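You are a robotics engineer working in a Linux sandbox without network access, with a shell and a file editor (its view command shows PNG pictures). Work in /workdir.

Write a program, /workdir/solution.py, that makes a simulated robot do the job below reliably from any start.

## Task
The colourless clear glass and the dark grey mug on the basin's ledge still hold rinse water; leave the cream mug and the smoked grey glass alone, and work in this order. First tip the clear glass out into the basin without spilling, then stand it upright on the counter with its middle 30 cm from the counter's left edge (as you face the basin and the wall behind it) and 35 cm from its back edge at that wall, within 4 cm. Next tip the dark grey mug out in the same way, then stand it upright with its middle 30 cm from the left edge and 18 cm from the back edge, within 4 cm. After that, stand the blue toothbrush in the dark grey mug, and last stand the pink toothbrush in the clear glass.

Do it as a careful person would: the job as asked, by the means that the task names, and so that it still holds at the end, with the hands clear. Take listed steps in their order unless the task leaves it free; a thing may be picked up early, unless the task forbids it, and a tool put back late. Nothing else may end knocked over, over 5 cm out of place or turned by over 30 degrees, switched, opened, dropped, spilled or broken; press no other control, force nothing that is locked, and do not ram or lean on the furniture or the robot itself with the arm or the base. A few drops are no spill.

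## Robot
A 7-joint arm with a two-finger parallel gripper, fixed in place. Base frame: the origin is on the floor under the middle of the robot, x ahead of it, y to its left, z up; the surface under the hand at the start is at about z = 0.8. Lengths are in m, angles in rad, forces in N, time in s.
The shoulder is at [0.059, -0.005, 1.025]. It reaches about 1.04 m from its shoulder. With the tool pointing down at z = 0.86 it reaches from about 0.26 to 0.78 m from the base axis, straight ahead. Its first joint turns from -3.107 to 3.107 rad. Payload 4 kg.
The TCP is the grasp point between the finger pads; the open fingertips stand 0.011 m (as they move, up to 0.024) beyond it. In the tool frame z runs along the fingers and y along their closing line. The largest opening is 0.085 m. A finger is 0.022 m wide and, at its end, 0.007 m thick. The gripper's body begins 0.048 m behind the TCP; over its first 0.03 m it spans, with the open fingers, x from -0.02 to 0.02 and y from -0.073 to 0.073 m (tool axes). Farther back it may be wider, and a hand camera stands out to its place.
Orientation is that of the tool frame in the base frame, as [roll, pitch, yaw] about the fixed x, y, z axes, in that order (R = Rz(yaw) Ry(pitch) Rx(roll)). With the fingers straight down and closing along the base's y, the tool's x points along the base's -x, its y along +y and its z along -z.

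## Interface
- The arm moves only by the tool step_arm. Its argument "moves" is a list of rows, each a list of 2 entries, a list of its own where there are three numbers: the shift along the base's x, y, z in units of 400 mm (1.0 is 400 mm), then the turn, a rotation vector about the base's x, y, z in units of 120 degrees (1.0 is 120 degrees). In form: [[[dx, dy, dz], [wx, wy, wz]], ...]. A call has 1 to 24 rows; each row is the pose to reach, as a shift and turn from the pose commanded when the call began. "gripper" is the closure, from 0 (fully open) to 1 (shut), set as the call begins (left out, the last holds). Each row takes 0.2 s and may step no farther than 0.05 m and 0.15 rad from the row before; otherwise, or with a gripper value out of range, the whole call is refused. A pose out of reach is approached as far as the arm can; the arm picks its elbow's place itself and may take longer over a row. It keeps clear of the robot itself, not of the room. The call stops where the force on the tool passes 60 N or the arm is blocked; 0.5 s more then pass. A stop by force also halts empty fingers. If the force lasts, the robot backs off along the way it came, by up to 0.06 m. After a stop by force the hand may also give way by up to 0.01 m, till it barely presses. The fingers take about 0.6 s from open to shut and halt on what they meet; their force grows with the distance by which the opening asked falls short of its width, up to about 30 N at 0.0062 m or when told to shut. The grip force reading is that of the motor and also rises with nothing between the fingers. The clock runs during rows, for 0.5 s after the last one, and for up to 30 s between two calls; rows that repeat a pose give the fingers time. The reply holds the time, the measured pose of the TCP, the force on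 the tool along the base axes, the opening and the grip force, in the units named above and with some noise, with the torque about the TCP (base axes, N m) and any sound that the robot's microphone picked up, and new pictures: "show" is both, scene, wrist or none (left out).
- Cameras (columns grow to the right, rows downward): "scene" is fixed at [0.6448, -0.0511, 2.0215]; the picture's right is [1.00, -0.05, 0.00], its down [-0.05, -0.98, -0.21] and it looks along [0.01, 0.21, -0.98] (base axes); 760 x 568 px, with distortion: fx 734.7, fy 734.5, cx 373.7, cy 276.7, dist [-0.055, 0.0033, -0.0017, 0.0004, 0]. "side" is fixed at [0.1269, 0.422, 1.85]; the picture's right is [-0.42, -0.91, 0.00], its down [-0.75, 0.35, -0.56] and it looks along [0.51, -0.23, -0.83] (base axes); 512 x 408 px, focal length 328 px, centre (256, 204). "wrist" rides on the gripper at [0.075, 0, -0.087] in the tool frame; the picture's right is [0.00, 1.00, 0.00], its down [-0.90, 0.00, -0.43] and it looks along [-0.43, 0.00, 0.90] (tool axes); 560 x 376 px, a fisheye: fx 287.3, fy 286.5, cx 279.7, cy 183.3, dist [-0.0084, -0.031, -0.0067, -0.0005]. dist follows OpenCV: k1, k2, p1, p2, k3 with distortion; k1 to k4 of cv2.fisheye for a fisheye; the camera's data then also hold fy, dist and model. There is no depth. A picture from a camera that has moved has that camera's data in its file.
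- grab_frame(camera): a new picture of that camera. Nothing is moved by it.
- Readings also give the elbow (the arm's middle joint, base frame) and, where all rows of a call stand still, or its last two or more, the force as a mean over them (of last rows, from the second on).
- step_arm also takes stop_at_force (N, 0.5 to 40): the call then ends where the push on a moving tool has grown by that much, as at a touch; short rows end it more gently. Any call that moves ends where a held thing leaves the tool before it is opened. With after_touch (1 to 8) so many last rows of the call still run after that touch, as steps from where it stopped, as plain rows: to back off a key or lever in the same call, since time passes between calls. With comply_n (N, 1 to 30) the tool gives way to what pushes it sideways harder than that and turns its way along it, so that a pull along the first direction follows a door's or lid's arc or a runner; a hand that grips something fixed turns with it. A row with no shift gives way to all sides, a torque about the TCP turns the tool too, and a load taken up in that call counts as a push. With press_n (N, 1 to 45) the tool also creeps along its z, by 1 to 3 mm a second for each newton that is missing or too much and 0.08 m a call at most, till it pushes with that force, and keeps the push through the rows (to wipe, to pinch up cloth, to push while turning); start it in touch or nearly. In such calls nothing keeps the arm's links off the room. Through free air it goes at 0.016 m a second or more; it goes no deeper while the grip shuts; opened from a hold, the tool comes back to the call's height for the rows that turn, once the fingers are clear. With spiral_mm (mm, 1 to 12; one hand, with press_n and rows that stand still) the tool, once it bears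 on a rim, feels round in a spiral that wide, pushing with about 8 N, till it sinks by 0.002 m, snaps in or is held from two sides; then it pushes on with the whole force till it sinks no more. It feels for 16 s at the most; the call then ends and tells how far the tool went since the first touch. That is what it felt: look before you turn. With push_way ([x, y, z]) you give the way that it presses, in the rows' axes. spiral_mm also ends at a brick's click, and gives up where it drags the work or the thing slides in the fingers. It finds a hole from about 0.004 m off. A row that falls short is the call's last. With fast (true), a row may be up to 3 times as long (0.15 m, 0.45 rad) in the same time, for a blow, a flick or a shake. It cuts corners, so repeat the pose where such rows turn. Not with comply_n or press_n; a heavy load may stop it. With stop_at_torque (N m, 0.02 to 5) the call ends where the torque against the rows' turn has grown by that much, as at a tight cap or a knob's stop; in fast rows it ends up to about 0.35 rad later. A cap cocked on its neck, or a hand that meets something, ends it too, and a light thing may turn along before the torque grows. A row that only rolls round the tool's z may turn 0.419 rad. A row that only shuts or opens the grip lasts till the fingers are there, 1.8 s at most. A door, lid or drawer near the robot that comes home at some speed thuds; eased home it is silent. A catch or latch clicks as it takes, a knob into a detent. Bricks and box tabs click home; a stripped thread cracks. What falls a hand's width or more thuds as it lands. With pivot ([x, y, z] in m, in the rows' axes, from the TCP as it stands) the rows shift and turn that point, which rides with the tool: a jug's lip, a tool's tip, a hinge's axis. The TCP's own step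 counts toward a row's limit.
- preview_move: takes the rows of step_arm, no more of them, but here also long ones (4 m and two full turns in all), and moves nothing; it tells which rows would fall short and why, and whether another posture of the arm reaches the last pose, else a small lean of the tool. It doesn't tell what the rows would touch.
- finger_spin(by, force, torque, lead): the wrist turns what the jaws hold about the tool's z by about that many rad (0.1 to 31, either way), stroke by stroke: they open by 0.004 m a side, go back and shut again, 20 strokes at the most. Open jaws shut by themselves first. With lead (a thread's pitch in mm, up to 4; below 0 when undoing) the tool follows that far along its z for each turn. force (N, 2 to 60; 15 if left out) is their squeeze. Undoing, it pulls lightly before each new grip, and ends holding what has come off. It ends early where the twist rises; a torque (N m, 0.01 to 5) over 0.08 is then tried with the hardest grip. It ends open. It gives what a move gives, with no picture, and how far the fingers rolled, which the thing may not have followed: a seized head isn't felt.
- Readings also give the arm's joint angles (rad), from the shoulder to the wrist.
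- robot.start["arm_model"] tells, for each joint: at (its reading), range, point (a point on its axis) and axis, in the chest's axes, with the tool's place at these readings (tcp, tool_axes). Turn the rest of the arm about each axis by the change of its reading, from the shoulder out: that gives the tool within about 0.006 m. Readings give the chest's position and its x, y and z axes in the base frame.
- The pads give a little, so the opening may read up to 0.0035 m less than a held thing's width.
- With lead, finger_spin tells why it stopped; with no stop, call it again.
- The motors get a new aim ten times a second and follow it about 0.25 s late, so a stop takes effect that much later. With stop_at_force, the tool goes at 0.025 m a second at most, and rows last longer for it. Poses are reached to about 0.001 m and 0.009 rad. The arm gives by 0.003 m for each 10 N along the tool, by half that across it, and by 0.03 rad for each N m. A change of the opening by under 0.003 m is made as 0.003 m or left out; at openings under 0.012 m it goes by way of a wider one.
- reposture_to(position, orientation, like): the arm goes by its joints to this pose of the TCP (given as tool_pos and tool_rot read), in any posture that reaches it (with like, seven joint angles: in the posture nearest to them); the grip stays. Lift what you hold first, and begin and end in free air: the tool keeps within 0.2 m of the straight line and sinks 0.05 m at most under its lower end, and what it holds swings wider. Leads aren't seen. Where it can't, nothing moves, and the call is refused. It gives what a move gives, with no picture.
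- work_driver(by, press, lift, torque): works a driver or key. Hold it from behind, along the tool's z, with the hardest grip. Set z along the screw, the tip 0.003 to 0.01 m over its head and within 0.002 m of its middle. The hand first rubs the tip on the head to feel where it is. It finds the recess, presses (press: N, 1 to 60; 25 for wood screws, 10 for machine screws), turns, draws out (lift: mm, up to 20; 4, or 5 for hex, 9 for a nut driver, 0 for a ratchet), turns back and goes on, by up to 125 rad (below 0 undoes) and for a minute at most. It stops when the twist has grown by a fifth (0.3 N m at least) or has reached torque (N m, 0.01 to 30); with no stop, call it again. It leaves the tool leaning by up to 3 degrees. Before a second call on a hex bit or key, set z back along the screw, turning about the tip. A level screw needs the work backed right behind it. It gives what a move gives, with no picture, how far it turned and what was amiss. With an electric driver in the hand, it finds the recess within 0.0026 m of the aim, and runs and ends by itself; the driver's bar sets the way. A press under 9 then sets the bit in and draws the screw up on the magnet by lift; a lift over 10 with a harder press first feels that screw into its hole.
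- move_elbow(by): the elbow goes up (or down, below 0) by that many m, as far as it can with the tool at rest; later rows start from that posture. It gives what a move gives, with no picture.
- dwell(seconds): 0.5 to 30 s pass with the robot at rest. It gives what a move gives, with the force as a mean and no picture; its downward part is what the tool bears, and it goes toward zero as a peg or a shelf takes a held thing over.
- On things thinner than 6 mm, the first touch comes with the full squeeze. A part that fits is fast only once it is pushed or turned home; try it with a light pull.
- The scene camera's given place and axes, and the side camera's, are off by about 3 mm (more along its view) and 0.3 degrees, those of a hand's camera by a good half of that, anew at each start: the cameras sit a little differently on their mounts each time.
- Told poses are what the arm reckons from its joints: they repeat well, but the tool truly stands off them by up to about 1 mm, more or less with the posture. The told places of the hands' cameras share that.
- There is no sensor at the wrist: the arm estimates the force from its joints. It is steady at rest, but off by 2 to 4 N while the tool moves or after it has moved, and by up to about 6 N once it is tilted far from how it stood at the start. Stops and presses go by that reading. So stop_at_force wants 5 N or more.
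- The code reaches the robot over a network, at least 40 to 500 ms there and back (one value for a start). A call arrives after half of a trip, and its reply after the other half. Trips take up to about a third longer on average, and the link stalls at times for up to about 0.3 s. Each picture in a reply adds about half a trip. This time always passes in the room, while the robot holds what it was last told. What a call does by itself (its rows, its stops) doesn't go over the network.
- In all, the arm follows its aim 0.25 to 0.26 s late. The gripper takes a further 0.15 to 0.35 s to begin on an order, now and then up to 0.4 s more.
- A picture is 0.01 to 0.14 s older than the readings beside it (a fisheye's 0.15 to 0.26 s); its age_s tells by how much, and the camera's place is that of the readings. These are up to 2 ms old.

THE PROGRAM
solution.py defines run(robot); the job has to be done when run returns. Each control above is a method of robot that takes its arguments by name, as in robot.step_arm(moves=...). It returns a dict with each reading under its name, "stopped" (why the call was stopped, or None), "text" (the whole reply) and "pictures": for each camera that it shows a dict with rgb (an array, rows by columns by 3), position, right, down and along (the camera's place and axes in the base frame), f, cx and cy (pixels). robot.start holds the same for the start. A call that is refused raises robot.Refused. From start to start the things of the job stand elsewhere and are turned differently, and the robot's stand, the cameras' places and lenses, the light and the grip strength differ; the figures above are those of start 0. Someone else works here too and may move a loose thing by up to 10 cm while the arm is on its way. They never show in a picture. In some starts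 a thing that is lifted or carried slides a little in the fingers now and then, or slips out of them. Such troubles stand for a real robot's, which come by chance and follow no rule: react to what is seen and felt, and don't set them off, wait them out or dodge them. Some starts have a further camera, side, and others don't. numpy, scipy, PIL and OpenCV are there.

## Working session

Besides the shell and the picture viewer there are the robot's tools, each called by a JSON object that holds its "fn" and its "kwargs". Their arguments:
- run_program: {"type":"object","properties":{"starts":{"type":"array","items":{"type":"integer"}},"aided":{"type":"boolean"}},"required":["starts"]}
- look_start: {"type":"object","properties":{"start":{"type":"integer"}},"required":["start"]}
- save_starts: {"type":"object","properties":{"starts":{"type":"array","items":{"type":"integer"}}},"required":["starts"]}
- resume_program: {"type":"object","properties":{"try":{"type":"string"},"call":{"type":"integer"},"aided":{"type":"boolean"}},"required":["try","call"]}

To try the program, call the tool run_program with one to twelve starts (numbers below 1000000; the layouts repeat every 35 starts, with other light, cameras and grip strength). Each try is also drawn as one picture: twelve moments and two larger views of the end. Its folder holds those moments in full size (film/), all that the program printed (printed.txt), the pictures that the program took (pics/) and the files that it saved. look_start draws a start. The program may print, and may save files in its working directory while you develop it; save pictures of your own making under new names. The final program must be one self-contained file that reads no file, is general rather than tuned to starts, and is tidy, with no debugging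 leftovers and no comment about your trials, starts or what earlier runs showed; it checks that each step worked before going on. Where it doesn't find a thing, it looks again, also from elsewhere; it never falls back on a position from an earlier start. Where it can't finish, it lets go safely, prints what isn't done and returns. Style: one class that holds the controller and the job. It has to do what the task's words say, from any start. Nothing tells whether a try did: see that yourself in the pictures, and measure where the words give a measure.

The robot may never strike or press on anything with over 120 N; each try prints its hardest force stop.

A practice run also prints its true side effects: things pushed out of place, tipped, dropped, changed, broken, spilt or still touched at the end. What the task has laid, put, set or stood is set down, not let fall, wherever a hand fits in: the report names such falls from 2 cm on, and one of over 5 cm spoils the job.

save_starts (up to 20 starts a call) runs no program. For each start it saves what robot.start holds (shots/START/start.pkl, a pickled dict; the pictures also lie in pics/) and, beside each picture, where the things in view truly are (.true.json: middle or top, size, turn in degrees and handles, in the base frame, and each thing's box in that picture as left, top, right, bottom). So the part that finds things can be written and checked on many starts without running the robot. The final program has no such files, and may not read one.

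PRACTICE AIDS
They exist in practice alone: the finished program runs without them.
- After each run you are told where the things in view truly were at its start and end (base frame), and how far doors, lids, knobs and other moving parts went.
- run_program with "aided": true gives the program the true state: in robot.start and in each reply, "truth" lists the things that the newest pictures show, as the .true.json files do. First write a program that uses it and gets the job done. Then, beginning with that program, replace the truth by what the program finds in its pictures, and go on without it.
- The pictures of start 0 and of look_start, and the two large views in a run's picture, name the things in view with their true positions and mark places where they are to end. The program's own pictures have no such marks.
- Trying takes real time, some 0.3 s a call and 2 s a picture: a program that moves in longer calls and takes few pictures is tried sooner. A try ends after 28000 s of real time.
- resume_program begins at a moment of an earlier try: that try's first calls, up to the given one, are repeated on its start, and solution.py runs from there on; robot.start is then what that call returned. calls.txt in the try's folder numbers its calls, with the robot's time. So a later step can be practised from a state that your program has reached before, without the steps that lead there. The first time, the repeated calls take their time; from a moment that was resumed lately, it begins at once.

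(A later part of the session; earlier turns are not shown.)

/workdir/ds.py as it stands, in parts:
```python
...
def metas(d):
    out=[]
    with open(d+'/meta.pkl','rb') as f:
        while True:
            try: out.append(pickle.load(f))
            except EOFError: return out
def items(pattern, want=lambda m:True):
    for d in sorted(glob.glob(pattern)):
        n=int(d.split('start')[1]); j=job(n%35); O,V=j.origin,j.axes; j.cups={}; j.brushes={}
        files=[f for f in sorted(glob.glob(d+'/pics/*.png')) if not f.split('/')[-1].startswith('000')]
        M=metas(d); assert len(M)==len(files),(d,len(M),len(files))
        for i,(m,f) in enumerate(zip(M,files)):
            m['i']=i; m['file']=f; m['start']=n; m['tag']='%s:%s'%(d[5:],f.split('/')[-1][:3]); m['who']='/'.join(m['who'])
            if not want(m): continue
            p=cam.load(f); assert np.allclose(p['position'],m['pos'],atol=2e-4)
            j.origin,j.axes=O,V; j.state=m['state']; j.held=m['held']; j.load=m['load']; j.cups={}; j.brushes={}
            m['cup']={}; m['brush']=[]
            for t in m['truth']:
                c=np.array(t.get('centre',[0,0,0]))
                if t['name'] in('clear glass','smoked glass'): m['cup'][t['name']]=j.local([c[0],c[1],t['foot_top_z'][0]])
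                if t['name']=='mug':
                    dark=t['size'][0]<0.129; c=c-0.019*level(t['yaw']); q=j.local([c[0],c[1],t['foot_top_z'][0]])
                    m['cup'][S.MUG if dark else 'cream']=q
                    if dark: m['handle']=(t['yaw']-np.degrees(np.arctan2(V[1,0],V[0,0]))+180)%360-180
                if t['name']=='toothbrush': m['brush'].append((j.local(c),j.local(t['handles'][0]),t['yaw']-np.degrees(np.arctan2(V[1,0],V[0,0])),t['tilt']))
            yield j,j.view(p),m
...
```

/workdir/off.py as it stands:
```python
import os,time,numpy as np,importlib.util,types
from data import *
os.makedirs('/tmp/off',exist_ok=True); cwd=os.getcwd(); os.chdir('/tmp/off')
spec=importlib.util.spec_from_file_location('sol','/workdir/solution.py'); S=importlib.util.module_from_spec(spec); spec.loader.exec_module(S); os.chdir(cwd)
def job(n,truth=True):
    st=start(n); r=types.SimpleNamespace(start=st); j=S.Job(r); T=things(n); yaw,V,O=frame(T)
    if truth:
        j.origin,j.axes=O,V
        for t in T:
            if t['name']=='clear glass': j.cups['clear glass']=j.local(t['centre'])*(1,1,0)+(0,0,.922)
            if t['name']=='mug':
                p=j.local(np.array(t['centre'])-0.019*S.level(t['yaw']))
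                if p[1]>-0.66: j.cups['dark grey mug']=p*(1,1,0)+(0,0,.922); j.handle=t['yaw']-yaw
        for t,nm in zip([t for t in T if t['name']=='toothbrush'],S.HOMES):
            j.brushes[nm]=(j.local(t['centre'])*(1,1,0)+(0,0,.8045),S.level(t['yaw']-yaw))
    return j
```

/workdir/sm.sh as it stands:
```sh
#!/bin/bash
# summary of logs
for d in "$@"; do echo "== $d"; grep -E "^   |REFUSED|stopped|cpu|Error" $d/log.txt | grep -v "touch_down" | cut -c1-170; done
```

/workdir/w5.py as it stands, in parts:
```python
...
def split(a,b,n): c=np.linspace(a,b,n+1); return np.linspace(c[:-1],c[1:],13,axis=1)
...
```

{"fn": "run_program", "kwargs": {"starts": [21,0,10,4], "aided": true}}

```text
start 21: the program ran to its end; ended at 784 s after 409 calls; force stops 0; side effects: none; picture: runs/016_start21/film.png
truly, at the start (base frame, m): clear glass middle [0.955, 0.156, 0.965], turned 83.0 degrees; basin middle [0.781, -0.05, 0.861], turned -90.0 degrees; left counter top top [0.73, 0.36, 0.8], turned -90.0 degrees; mug middle [0.947, 0.013, 0.966], turned -40.0 degrees; toothbrush middle [0.488, 0.23, 0.808], turned 16.0 degrees; toothbrush middle [0.393, 0.346, 0.808], turned -180.0 degrees
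truly, at the end (base frame, m): clear glass middle [0.629, 0.32, 0.843], turned 157.0 degrees; basin middle [0.781, -0.05, 0.861], turned -90.0 degrees; left counter top top [0.73, 0.36, 0.8], turned -90.0 degrees; mug middle [0.84, 0.318, 0.844], turned -45.0 degrees; toothbrush middle [0.851, 0.342, 0.882], turned 19.0 degrees; toothbrush middle [0.653, 0.333, 0.889], turned 30.0 degrees; hairbrush middle [0.526, 0.563, 0.82], turned -42.0 degrees
truly, parts that move: tap lever turns from 0 (shut) to 24 (open) degrees: -0 at the start, -0 to -0 on the way, -0 at the end; pop-up plug slides from 0 (shut) to 11 (open) mm: -0 at the start, -0 to -0 on the way, -0 at the end; tap heat collar turns from -45 (shut) to 45 (open) degrees: -33 at the start, -33 to -33 on the way, -33 at the end
The job is done.

start 0: the program ran to its end; ended at 402 s after 235 calls; force stops 0; side effects: none; picture: runs/016_start0/film.png
truly, at the start (base frame, m): clear glass middle [0.922, 0.166, 0.965], turned -179.0 degrees; basin middle [0.781, -0.05, 0.861], turned -90.0 degrees; left counter top top [0.73, 0.36, 0.8], turned -90.0 degrees; mug middle [0.947, 0.013, 0.966], turned -40.0 degrees; toothbrush middle [0.501, 0.374, 0.808], turned 89.0 degrees; toothbrush middle [0.372, 0.388, 0.808], turned 30.0 degrees; towel middle [0.322, -0.35, 0.81], its own corners [[0.232, -0.162, 0.808], [0.192, -0.523, 0.809], [0.432, -0.531, 0.805], [0.431, -0.166, 0.804]], 46% lying open
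truly, at the end (base frame, m): clear glass middle [0.63, 0.322, 0.843], turned -158.0 degrees; basin middle [0.781, -0.05, 0.861], turned -90.0 degrees; left counter top top [0.73, 0.36, 0.8], turned -90.0 degrees; mug middle [0.836, 0.313, 0.844], turned -28.0 degrees; toothbrush middle [0.845, 0.33, 0.882], turned 23.0 degrees; toothbrush middle [0.655, 0.332, 0.889], turned 24.0 degrees; hairbrush middle [0.526, 0.563, 0.82], turned -42.0 degrees; top left vanity drawer middle [0.4, 0.41, 0.678], slid to 0.0 (shut 0.0, open 0.465)
truly, parts that move: tap lever turns from 0 (shut) to 24 (open) degrees: -0 at the start, -0 to -0 on the way, -0 at the end; pop-up plug slides from 0 (shut) to 11 (open) mm: -0 at the start, -0 to -0 on the way, -0 at the end; tap heat collar turns from -45 (shut) to 45 (open) degrees: -33 at the start, -33 to -33 on the way, -33 at the end; top left vanity drawer slides from 0 (shut) to 465 (open) mm: 0 at the start, 0 to 0 on the way, 0 at the end
The job is done.

start 10: the program ran to its end; ended at 435 s after 246 calls; force stops 0; side effects: none; picture: runs/016_start10/film.png
truly, at the start (base frame, m): clear glass middle [0.989, -0.247, 0.965], turned 116.0 degrees; basin middle [0.831, -0.45, 0.861], turned -90.0 degrees; left counter top top [0.78, -0.04, 0.8], turned -90.0 degrees; mug middle [0.997, -0.387, 0.966], turned -40.0 degrees; toothbrush middle [0.481, -0.187, 0.808], turned -166.0 degrees; toothbrush middle [0.424, 0.001, 0.808], turned 43.0 degrees
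truly, at the end (base frame, m): clear glass middle [0.701, -0.08, 0.843], turned 125.0 degrees; basin middle [0.831, -0.45, 0.861], turned -90.0 degrees; left counter top top [0.78, -0.04, 0.8], turned -90.0 degrees; mug middle [0.886, -0.096, 0.844], turned -49.0 degrees; toothbrush middle [0.9, -0.083, 0.882], turned -6.0 degrees; toothbrush middle [0.728, -0.082, 0.889], turned -9.0 degrees; hairbrush middle [0.576, 0.163, 0.82], turned -42.0 degrees
truly, parts that move: tap lever turns from 0 (shut) to 24 (open) degrees: -0 at the start, -0 to -0 on the way, -0 at the end; tap heat collar turns from -45 (shut) to 45 (open) degrees: -33 at the start, -33 to -33 on the way, -33 at the end; pop-up plug slides from 0 (shut) to 11 (open) mm: -0 at the start, -0 to -0 on the way, -0 at the end
The job is done.

start 4: the program ran to its end; ended at 555 s after 384 calls; force stops 0; side effects: none; picture: runs/016_start4/film.png
truly, at the start (base frame, m): clear glass middle [0.937, 0.063, 0.965], turned -90.0 degrees; basin middle [0.781, -0.1, 0.861], turned -90.0 degrees; left counter top top [0.73, 0.31, 0.8], turned -90.0 degrees; mug middle [0.947, -0.037, 0.966], turned -40.0 degrees; toothbrush middle [0.449, 0.168, 0.808], turned -151.0 degrees; toothbrush middle [0.414, 0.357, 0.808], turned 153.0 degrees
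truly, at the end (base frame, m): clear glass middle [0.641, 0.27, 0.843], turned -26.0 degrees; basin middle [0.781, -0.1, 0.861], turned -90.0 degrees; left counter top top [0.73, 0.31, 0.8], turned -90.0 degrees; mug middle [0.841, 0.251, 0.844], turned -41.0 degrees; toothbrush middle [0.449, 0.168, 0.808], turned -151.0 degrees; toothbrush middle [0.414, 0.357, 0.808], turned 153.0 degrees; tap lever middle [0.915, -0.083, 1.103], turned to -0.0 degrees (shut 0.0, open 24.0); tap heat collar middle [0.95, -0.105, 1.082], turned to -33.0 degrees (shut -45.0, open 45.0); mug middle [0.929, -0.174, 0.966], turned 164.0 degrees; pop-up plug middle [0.79, -0.1, 0.839], slid to -0.0 (shut 0.0, open 0.011); smoked glass middle [0.954, -0.275, 0.966], turned -90.0 degrees
truly, parts that move: tap lever turns from 0 (shut) to 24 (open) degrees: -0 at the start, -0 to -0 on the way, -0 at the end; top left vanity drawer slides from 0 (shut) to 465 (open) mm: 0 at the start, 0 to 0 on the way, 0 at the end; pop-up plug slides from 0 (shut) to 11 (open) mm: -0 at the start, -0 to -0 on the way, -0 at the end; tap heat collar turns from -45 (shut) to 45 (open) degrees: -33 at the start, -33 to -33 on the way, -33 at the end
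Trouble: the dark grey mug is not to be seen
Trouble: the dark grey mug is not to be seen
Trouble: the dark grey mug is not to be seen
Not done: tip out the dark grey mug and stand it on the counter; stand the blue toothbrush in the dark grey mug; stand the pink toothbrush in the clear glass; check that everything is still in place
```

```bash
cd /workdir && for n in 21 0 10 4; do echo == $n; grep -E "LOAD|REFUSED|tip_out/carry|lift_cup|TROUBLE" runs/016_start$n/log.txt | cut -c1-150 | sed 's/F \[[^]]*\]//' | head -26; done
```

```text
== 21
47 lift_cup/carry/glide t80 [-0.078 -0.444  0.979]  w67.6 q [ 0.4  0.9  0.2  1.3 -0.2 -0.2  0. ] ez1.27 
48 tip_out/carry/glide t83 [-0.273 -0.57   0.991]  w67.6 q [ 0.1  0.6  0.1  2.1  0.  -0.7 -0. ] ez1.38 
49 tip_out/carry/glide t89 [-0.263 -0.528  0.989]  w67.6 q [-0.1  0.7 -0.4  2.  -0.3 -0.8 -0.9] ez1.36 
50 tip_out/carry/glide t94 [-0.249 -0.538  1.005]  w67.6 q [-0.3  0.8 -0.7  2.  -0.4 -0.8 -1.7] ez1.33 
52 tip_out/carry/glide t102 [-0.267 -0.531  0.986]  w66.8 q [-0.   0.6 -0.3  2.  -0.3 -0.8 -0.8] ez1.36 
53 tip_out/carry/glide t107 [-0.273 -0.57   0.992]  w66.8 q [ 0.1  0.6  0.1  2.1  0.  -0.7 -0. ] ez1.38 
   LOAD glass [-17.9  40.   16.1] 0.58 lean 0 true centre [2. 0. 9.] tilt 1
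   LOAD glass [23.2 31.5  4.8] 0.49 lean 1 true centre [ 3.  2. 12.] tilt 0
90 lift_cup/carry/glide t179 [-0.101 -0.571  0.962]  w79.6 q [ 0.4  1.2  0.1  0.7 -2.  -1.   1.5] ez1.19 
91 tip_out/carry/glide t182 [-0.274 -0.57   0.974]  w79.6 q [-0.1  0.6 -0.3  2.  -0.2 -0.6  0.3] ez1.37 
92 tip_out/carry/glide t188 [-0.256 -0.513  0.981]  w79.6 q [-0.2  0.8 -0.7  2.  -0.5 -0.8 -0.6] ez1.33 
93 tip_out/carry/glide t193 [-0.237 -0.526  1.011]  w79.6 q [-0.5  1.  -1.1  1.9 -0.5 -1.  -1.3] ez1.27 
95 tip_out/carry/glide t201 [-0.261 -0.518  0.975]  w79.6 q [-0.2  0.7 -0.6  2.  -0.5 -0.8 -0.4] ez1.34 
96 tip_out/carry/glide t206 [-0.274 -0.571  0.973]  w79.6 q [-0.1  0.6 -0.3  2.  -0.2 -0.6  0.3] ez1.37 
   LOAD mug [25.6 24.   4.2] 0.78 lean 0 true centre [22.  3. 20.] tilt 0
   LOAD mug [26.8 24.3  5.3] 0.76 lean 0 true centre [ 20. -12.  21.] tilt 0
326 lift_cup/carry/glide t642 [-0.249 -0.259  1.   ]  w68.9 q [ 0.7  0.8  0.1  1.6 -1.  -0.5  0.6] ez1.33 
   LOAD glass [23.7 72.2 -2.2] 0.49 lean 0 true centre [ 0. -0. -1.] tilt 1
   LOAD glass [23.9 68.6 -2.7] 0.42 lean 0 true centre [-0. -0. -1.] tilt 1
363 ['put_brush_in', 'swing'] reposture_to REFUSED it found no way there; nothing moved
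== 0
47 lift_cup/carry/glide t71 [-0.111 -0.434  0.979]  w68.8 q [ 0.3  0.9  0.1  1.4 -0.2 -0.3  0.1] ez1.29 
48 tip_out/carry/glide t74 [-0.273 -0.571  0.991]  w68.8 q [ 0.1  0.6  0.   2.1 -0.  -0.7  0. ] ez1.38 
49 tip_out/carry/glide t79 [-0.263 -0.527  0.989]  w68.8 q [-0.1  0.7 -0.4  2.  -0.3 -0.8 -0.9] ez1.36 
50 tip_out/carry/glide t84 [-0.25  -0.536  1.006]  w68.8 q [-0.4  0.8 -0.8  2.  -0.4 -0.9 -1.6] ez1.33 
52 tip_out/carry/glide t92 [-0.267 -0.53   0.986]  w68.8 q [-0.1  0.7 -0.3  2.  -0.3 -0.8 -0.7] ez1.36 
53 tip_out/carry/glide t97 [-0.273 -0.571  0.991]  w68.8 q [ 0.1  0.6  0.   2.1  0.  -0.7 -0. ] ez1.38 
   LOAD glass [-6.3 21.7  5. ] 0.52 lean 0 true centre [3. 0. 4.] tilt 0
   LOAD glass [21.5 38.   4.1] 0.58 lean 0 true centre [4. 2. 5.] tilt 1
90 lift_cup/carry/glide t158 [-0.101 -0.571  0.962]  w79.3 q [ 0.4  1.2  0.1  0.7 -2.  -1.   1.5] ez1.19 
91 tip_out/carry/glide t162 [-0.273 -0.57   0.973]  w79.3 q [-0.1  0.6 -0.3  2.  -0.2 -0.6  0.3] ez1.37 
92 tip_out/carry/glide t167 [-0.256 -0.513  0.981]  w79.3 q [-0.3  0.8 -0.7  2.  -0.5 -0.8 -0.6] ez1.33 
93 tip_out/carry/glide t172 [-0.236 -0.525  1.012]  w79.3 q [-0.5  0.9 -1.1  1.9 -0.5 -0.9 -1.3] ez1.28 
95 tip_out/carry/glide t180 [-0.261 -0.517  0.976]  w78.5 q [-0.2  0.7 -0.6  2.  -0.5 -0.8 -0.4] ez1.34 
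96 tip_out/carry/glide t185 [-0.273 -0.57   0.973]  w78.5 q [-0.1  0.6 -0.3  2.  -0.2 -0.6  0.3] ez1.37 
   LOAD mug [26.  21.7  1. ] 0.75 lean 1 true centre [25.  3. 21.] tilt 1
   LOAD mug [19.6 21.2  3.9] 0.69 lean 0 true centre [ 23. -12.  21.] tilt 6
189 ['put_brush_in', 'swing'] reposture_to REFUSED it found no way there; nothing moved
== 10
54 lift_cup/carry/glide t81 [-0.094 -0.445  0.98 ]  w68.0 q [-0.2  1.   0.   1.  -0.  -0.1 -0. ] ez1.24 
55 tip_out/carry/glide t84 [-0.273 -0.569  0.992]  w68.0 q [-0.9  0.9 -0.5  1.5  0.6 -0.3 -0. ] ez1.30 
56 tip_out/carry/glide t89 [-0.254 -0.53   0.989]  w68.0 q [-1.   1.  -0.8  1.6  0.  -0.3 -0.6] ez1.26 
57 tip_out/carry/glide t95 [-0.241 -0.543  1.006]  w68.0 q [-1.1  1.1 -1.1  1.5 -0.4 -0.4 -1. ] ez1.21 
59 tip_out/carry/glide t103 [-0.258 -0.533  0.987]  w68.0 q [-1.   0.9 -0.8  1.6  0.1 -0.4 -0.5] ez1.27 
60 tip_out/carry/glide t108 [-0.273 -0.57   0.992]  w68.0 q [-0.9  0.9 -0.6  1.5  0.6 -0.3 -0.1] ez1.30 
   LOAD glass [22.  38.8  2.7] 0.51 lean 0 true centre [ 3. -1.  3.] tilt 0
   LOAD glass [15.6 38.  -0.5] 0.47 lean 0 true centre [ 3. -1.  4.] tilt 0
101 lift_cup/carry/glide t178 [-0.102 -0.57   0.95 ]  w80.2 q [-0.4  1.2 -0.3  0.7 -1.8 -0.3  1.9] ez1.19 
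103 tip_out/carry/glide t183 [-0.273 -0.568  0.974]  w80.2 q [-0.2  0.9  0.6  1.5 -2.1  0.8  2. ] ez1.29 
104 tip_out/carry/glide t188 [-0.243 -0.519  0.981]  w79.0 q [-0.4  0.8  0.2  1.5 -2.4  0.6  1.1] ez1.31 
105 tip_out/carry/glide t193 [-0.227 -0.535  1.012]  w79.0 q [-0.6  0.8 -0.2  1.5 -2.5  0.4  0.4] ez1.31 
107 tip_out/carry/glide t201 [-0.249 -0.522  0.975]  w79.0 q [-0.3  0.8  0.3  1.6 -2.4  0.6  1.3] ez1.31 
108 tip_out/carry/glide t206 [-0.273 -0.569  0.973]  w79.0 q [-0.2  0.9  0.6  1.5 -2.1  0.8  2. ] ez1.29 
   LOAD mug [27.  22.8  6.3] 0.75 lean 0 true centre [24. -8. 21.] tilt 1
   LOAD mug [26.6 21.3  3.5] 0.64 lean 0 true centre [ 17. -21.  21.] tilt 2
== 4
47 lift_cup/carry/glide t64 [-0.094 -0.486  0.979]  w68.8 q [ 0.4  1.2  0.1  0.6 -1.9 -1.1  1.5] ez1.17 
48 tip_out/carry/glide t67 [-0.273 -0.57   0.991]  w68.8 q [-0.2  0.6 -0.3  2.1 -0.1 -0.7  0.2] ez1.37 
49 tip_out/carry/glide t72 [-0.26  -0.529  0.99 ]  w68.8 q [-0.4  0.7 -0.7  2.  -0.4 -0.9 -0.6] ez1.34 
50 tip_out/carry/glide t77 [-0.248 -0.539  1.005]  w68.8 q [-0.6  0.9 -1.1  2.  -0.5 -1.  -1.3] ez1.28 
52 tip_out/carry/glide t85 [-0.264 -0.532  0.986]  w68.1 q [-0.3  0.7 -0.6  2.  -0.4 -0.9 -0.5] ez1.34 
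53 tip_out/carry/glide t90 [-0.272 -0.57   0.992]  w68.1 q [-0.2  0.6 -0.3  2.1 -0.1 -0.7  0.2] ez1.37 
   LOAD glass [-17.5  40.5  19.2] 0.63 lean 0 true centre [ 3. -1.  4.] tilt 1
   LOAD glass [20.5 36.   3.7] 0.60 lean 0 true centre [4. 1. 6.] tilt 2
90 lift_cup/carry/glide t146 [-0.101 -0.571  0.963]  w79.6 q [ 0.3  1.1  0.1  0.8 -2.  -0.9  1.4] ez1.21 
91 tip_out/carry/glide t149 [-0.273 -0.57   0.974]  w81.2 q [-0.2  0.6 -0.3  2.  -0.2 -0.6  0.3] ez1.37 
92 tip_out/carry/glide t154 [-0.252 -0.514  0.981]  w81.2 q [-0.3  0.8 -0.7  2.  -0.5 -0.8 -0.6] ez1.33 
93 tip_out/carry/glide t159 [-0.232 -0.53   1.012]  w81.2 q [-0.6  1.  -1.1  1.9 -0.5 -1.  -1.3] ez1.27 
95 tip_out/carry/glide t167 [-0.257 -0.518  0.976]  w81.2 q [-0.3  0.7 -0.6  2.  -0.5 -0.8 -0.4] ez1.34 
96 tip_out/carry/glide t172 [-0.273 -0.569  0.973]  w79.6 q [-0.2  0.6 -0.3  2.  -0.2 -0.6  0.3] ez1.37 
   LOAD mug [-4.4 28.   8.8] 0.77 lean 0 true centre [28.  0.  2.] tilt 30
   LOAD mug [-10.6  25.2   5.5] 0.69 lean 1 true centre [ 23. -21.   4.] tilt 32
   TROUBLE Traceback (most recent call last):
   TROUBLE Traceback (most recent call last):
   TROUBLE Traceback (most recent call last):
```

```bash
cd /workdir && ./sm.sh runs/016_start21 | cut -c1-130 | grep -v "HELD\|MOVED\|HANDLE" | tail -n +14 | uniq -c -w 28 | head -40; python3 - <<'E'
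from ds import *
ims=[]
for d in sorted(glob.glob('runs/016_*')):
    files=[f for f in sorted(glob.glob(d+'/pics/*.png')) if not f.split('/')[-1].startswith('000')]
    for m,f in zip(metas(d),files):
        if m['held']==S.GLASS: im=cv2.imread(f); cv2.putText(im,d[9:]+':%d'%m['n'],(5,25),0,.8,(0,255,255),2); ims.append(im)
ims=ims[:9]
cv2.imwrite('v/a.png',np.vstack([np.hstack(ims[i:i+3]) for i in range(0,9,3)]))
E
```

```text
      1    CUP mug take_cup 1 [-0.069 -0.595  0.922] err 2 | fits 1.08@2 0.47@7 0.38@10 
      1    LOAD mug [25.6 24.   4.2] 0.78 lean 0 true centre [22.  3. 20.] tilt 0
      1    LOAD mug [26.8 24.3  5.3] 0.76 lean 0 true centre [ 20. -12.  21.] tilt 0
      1    CUP mug find_cup 2 [-0.177 -0.301  0.8  ] err 2 | fits 1.13@2 0.55@5 0.44@9 
      1    BRUSH blue 2 [-0.513 -0.39   0.804] [0.96 0.27 0.  ] err [ 1.  1. -4.] dir [ 0.01 -0.01 -0.11] tilt 0 [0.98, 0.55]
      1    CUP mug put_brush_in 1 [-0.178 -0.3    0.8  ] err 1 | fits 0.99@1 0.61@7 0.40@31 
      1    BRUSH blue 2 NONE []
      1    BRUSH blue 2 NONE [0.0, 0.0]
      1    BRUSH blue 2 [-0.253 -0.329  0.862] [0.67 0.4  0.62] err [ 2.  2. -3.] dir [ 0.07  0.04 -0.08] tilt 40 [0.56, 1.19]
      1 175 take_brush/glide t356 [-0.257 -0.333  0.91 ] F [-2 -1 -1] w28.1 q [ 0.3  0.8 -0.2  1.4 -0.   0.3  0.2] ez1.33 ['stopped in row
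      1    BRUSH blue 2 [-0.274 -0.338  0.854] [0.69 0.45 0.56] err [ 2.  2. -3.] dir [ 0.06  0.   -0.07] tilt 33 [0.0, 1.2]
      1 189 take_brush/glide t378 [-0.263 -0.331  0.899] F [-4 -1 -2] w27.6 q [ 0.2  0.8 -0.2  1.3 -0.   0.4  0.2] ez1.32 ['stopped in row
      1    BRUSH blue 2 [-0.275 -0.335  0.85 ] [0.69 0.48 0.54] err [ 3.  2. -5.] dir [ 0.05  0.01 -0.07] tilt 33 [0.47, 1.2]
      1    CUP mug find_cup 2 [-0.174 -0.292  0.8  ] err 1 | fits 1.00@1 0.43@8 0.35@24 
      1    BRUSH blue 2 [-0.627 -0.41   0.804] [0.87 0.49 0.  ] err [ 0.  2. -4.] dir [-0.    0.02 -0.11] tilt 0 [0.99, 0.0]
      1 243 put_brush_in/shift/glide t477 [-0.591 -0.389  0.85 ] F [-1 -1  0] w0.0 q [ 0.6  0.6  0.   1.7 -0.   1.  -0.1] ez1.36 ['stopped
      1    BRUSH blue 2 [-0.625 -0.411  0.804] [0.88 0.47 0.  ] err [ 1.  1. -4.] dir [ 0.02 -0.02 -0.1 ] tilt 0 [0.85, 0.0]
      1    CUP mug put_brush_in 1 [-0.174 -0.29   0.8  ] err 1 | fits 0.87@1 0.35@18 0.34@110 
      1    BRUSH blue 2 [-0.149 -0.279  0.884] [0.56 0.18 0.81] err [1. 2. 2.] dir [ 0.02 -0.   -0.02] tilt 50 [0.29, 1.16]
      1    BRUSH pink 2 [-0.608 -0.274  0.804] [-1.    0.01  0.  ] err [ 0.  1. -4.] dir [-0.01  0.   -0.1 ] tilt 0 [0.45, 1.06]
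      1    CUP glass put_brush_in 1 [-0.246 -0.257  0.8  ] err 4 | fits 0.51@4 0.39@24 0.27@58 rival 0.48
      1    CUP glass find_cup 2 [-0.244 -0.256  0.8  ] err 6 | fits 0.56@6 0.32@160 0.30@53 
      2    CUP glass take_cup 1 [-0.243 -0.26   0.8  ] err 5 | fits 0.55@4 0.51@5 0.37@78 
      1    LOAD glass [23.7 72.2 -2.2] 0.49 lean 0 true centre [ 0. -0. -1.] tilt 1
      1    LOAD glass [23.9 68.6 -2.7] 0.42 lean 0 true centre [-0. -0. -1.] tilt 1
      1    CUP glass find_cup 2 [-0.37 -0.3   0.8 ] err 3 | fits 0.70@3 0.32@119 0.27@193 
      1    BRUSH pink 2 [-0.629 -0.222  0.804] [0.69 0.72 0.  ] err [ 0.  1. -4.] dir [ 0.01 -0.   -0.1 ] tilt 0 [1.06, 0.48]
      1 363 ['put_brush_in', 'swing'] reposture_to REFUSED it found no way there; nothing moved
      1    CUP glass put_brush_in 1 [-0.37 -0.3   0.8 ] err 4 | fits 0.77@4 0.44@122 0.36@17 
      1    BRUSH pink 2 [-0.346 -0.287  0.886] [0.52 0.29 0.8 ] err [ 2.  2. -3.] dir [ 0.08  0.03 -0.06] tilt 54 [0.22, 1.05]
      1    CUP mug find_cup 2 [-0.174 -0.292  0.8  ] err 1 | fits 1.07@1 0.46@7 0.44@7 
      1    BRUSH blue 2 [-0.148 -0.279  0.882] [0.61 0.2  0.77] err [ 2.  2. -0.] dir [ 0.07  0.02 -0.06] tilt 50 [0.16, 1.15]
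      1    CUP glass find_cup 2 [-0.371 -0.301  0.8  ] err 2 | fits 0.70@2 0.35@10 0.33@119 
      1    BRUSH pink 2 [-0.346 -0.287  0.884] [0.53 0.3  0.8 ] err [ 2.  2. -5.] dir [ 0.09  0.04 -0.06] tilt 54 [0.19, 1.06]
      1 cpu 23.056008575
```

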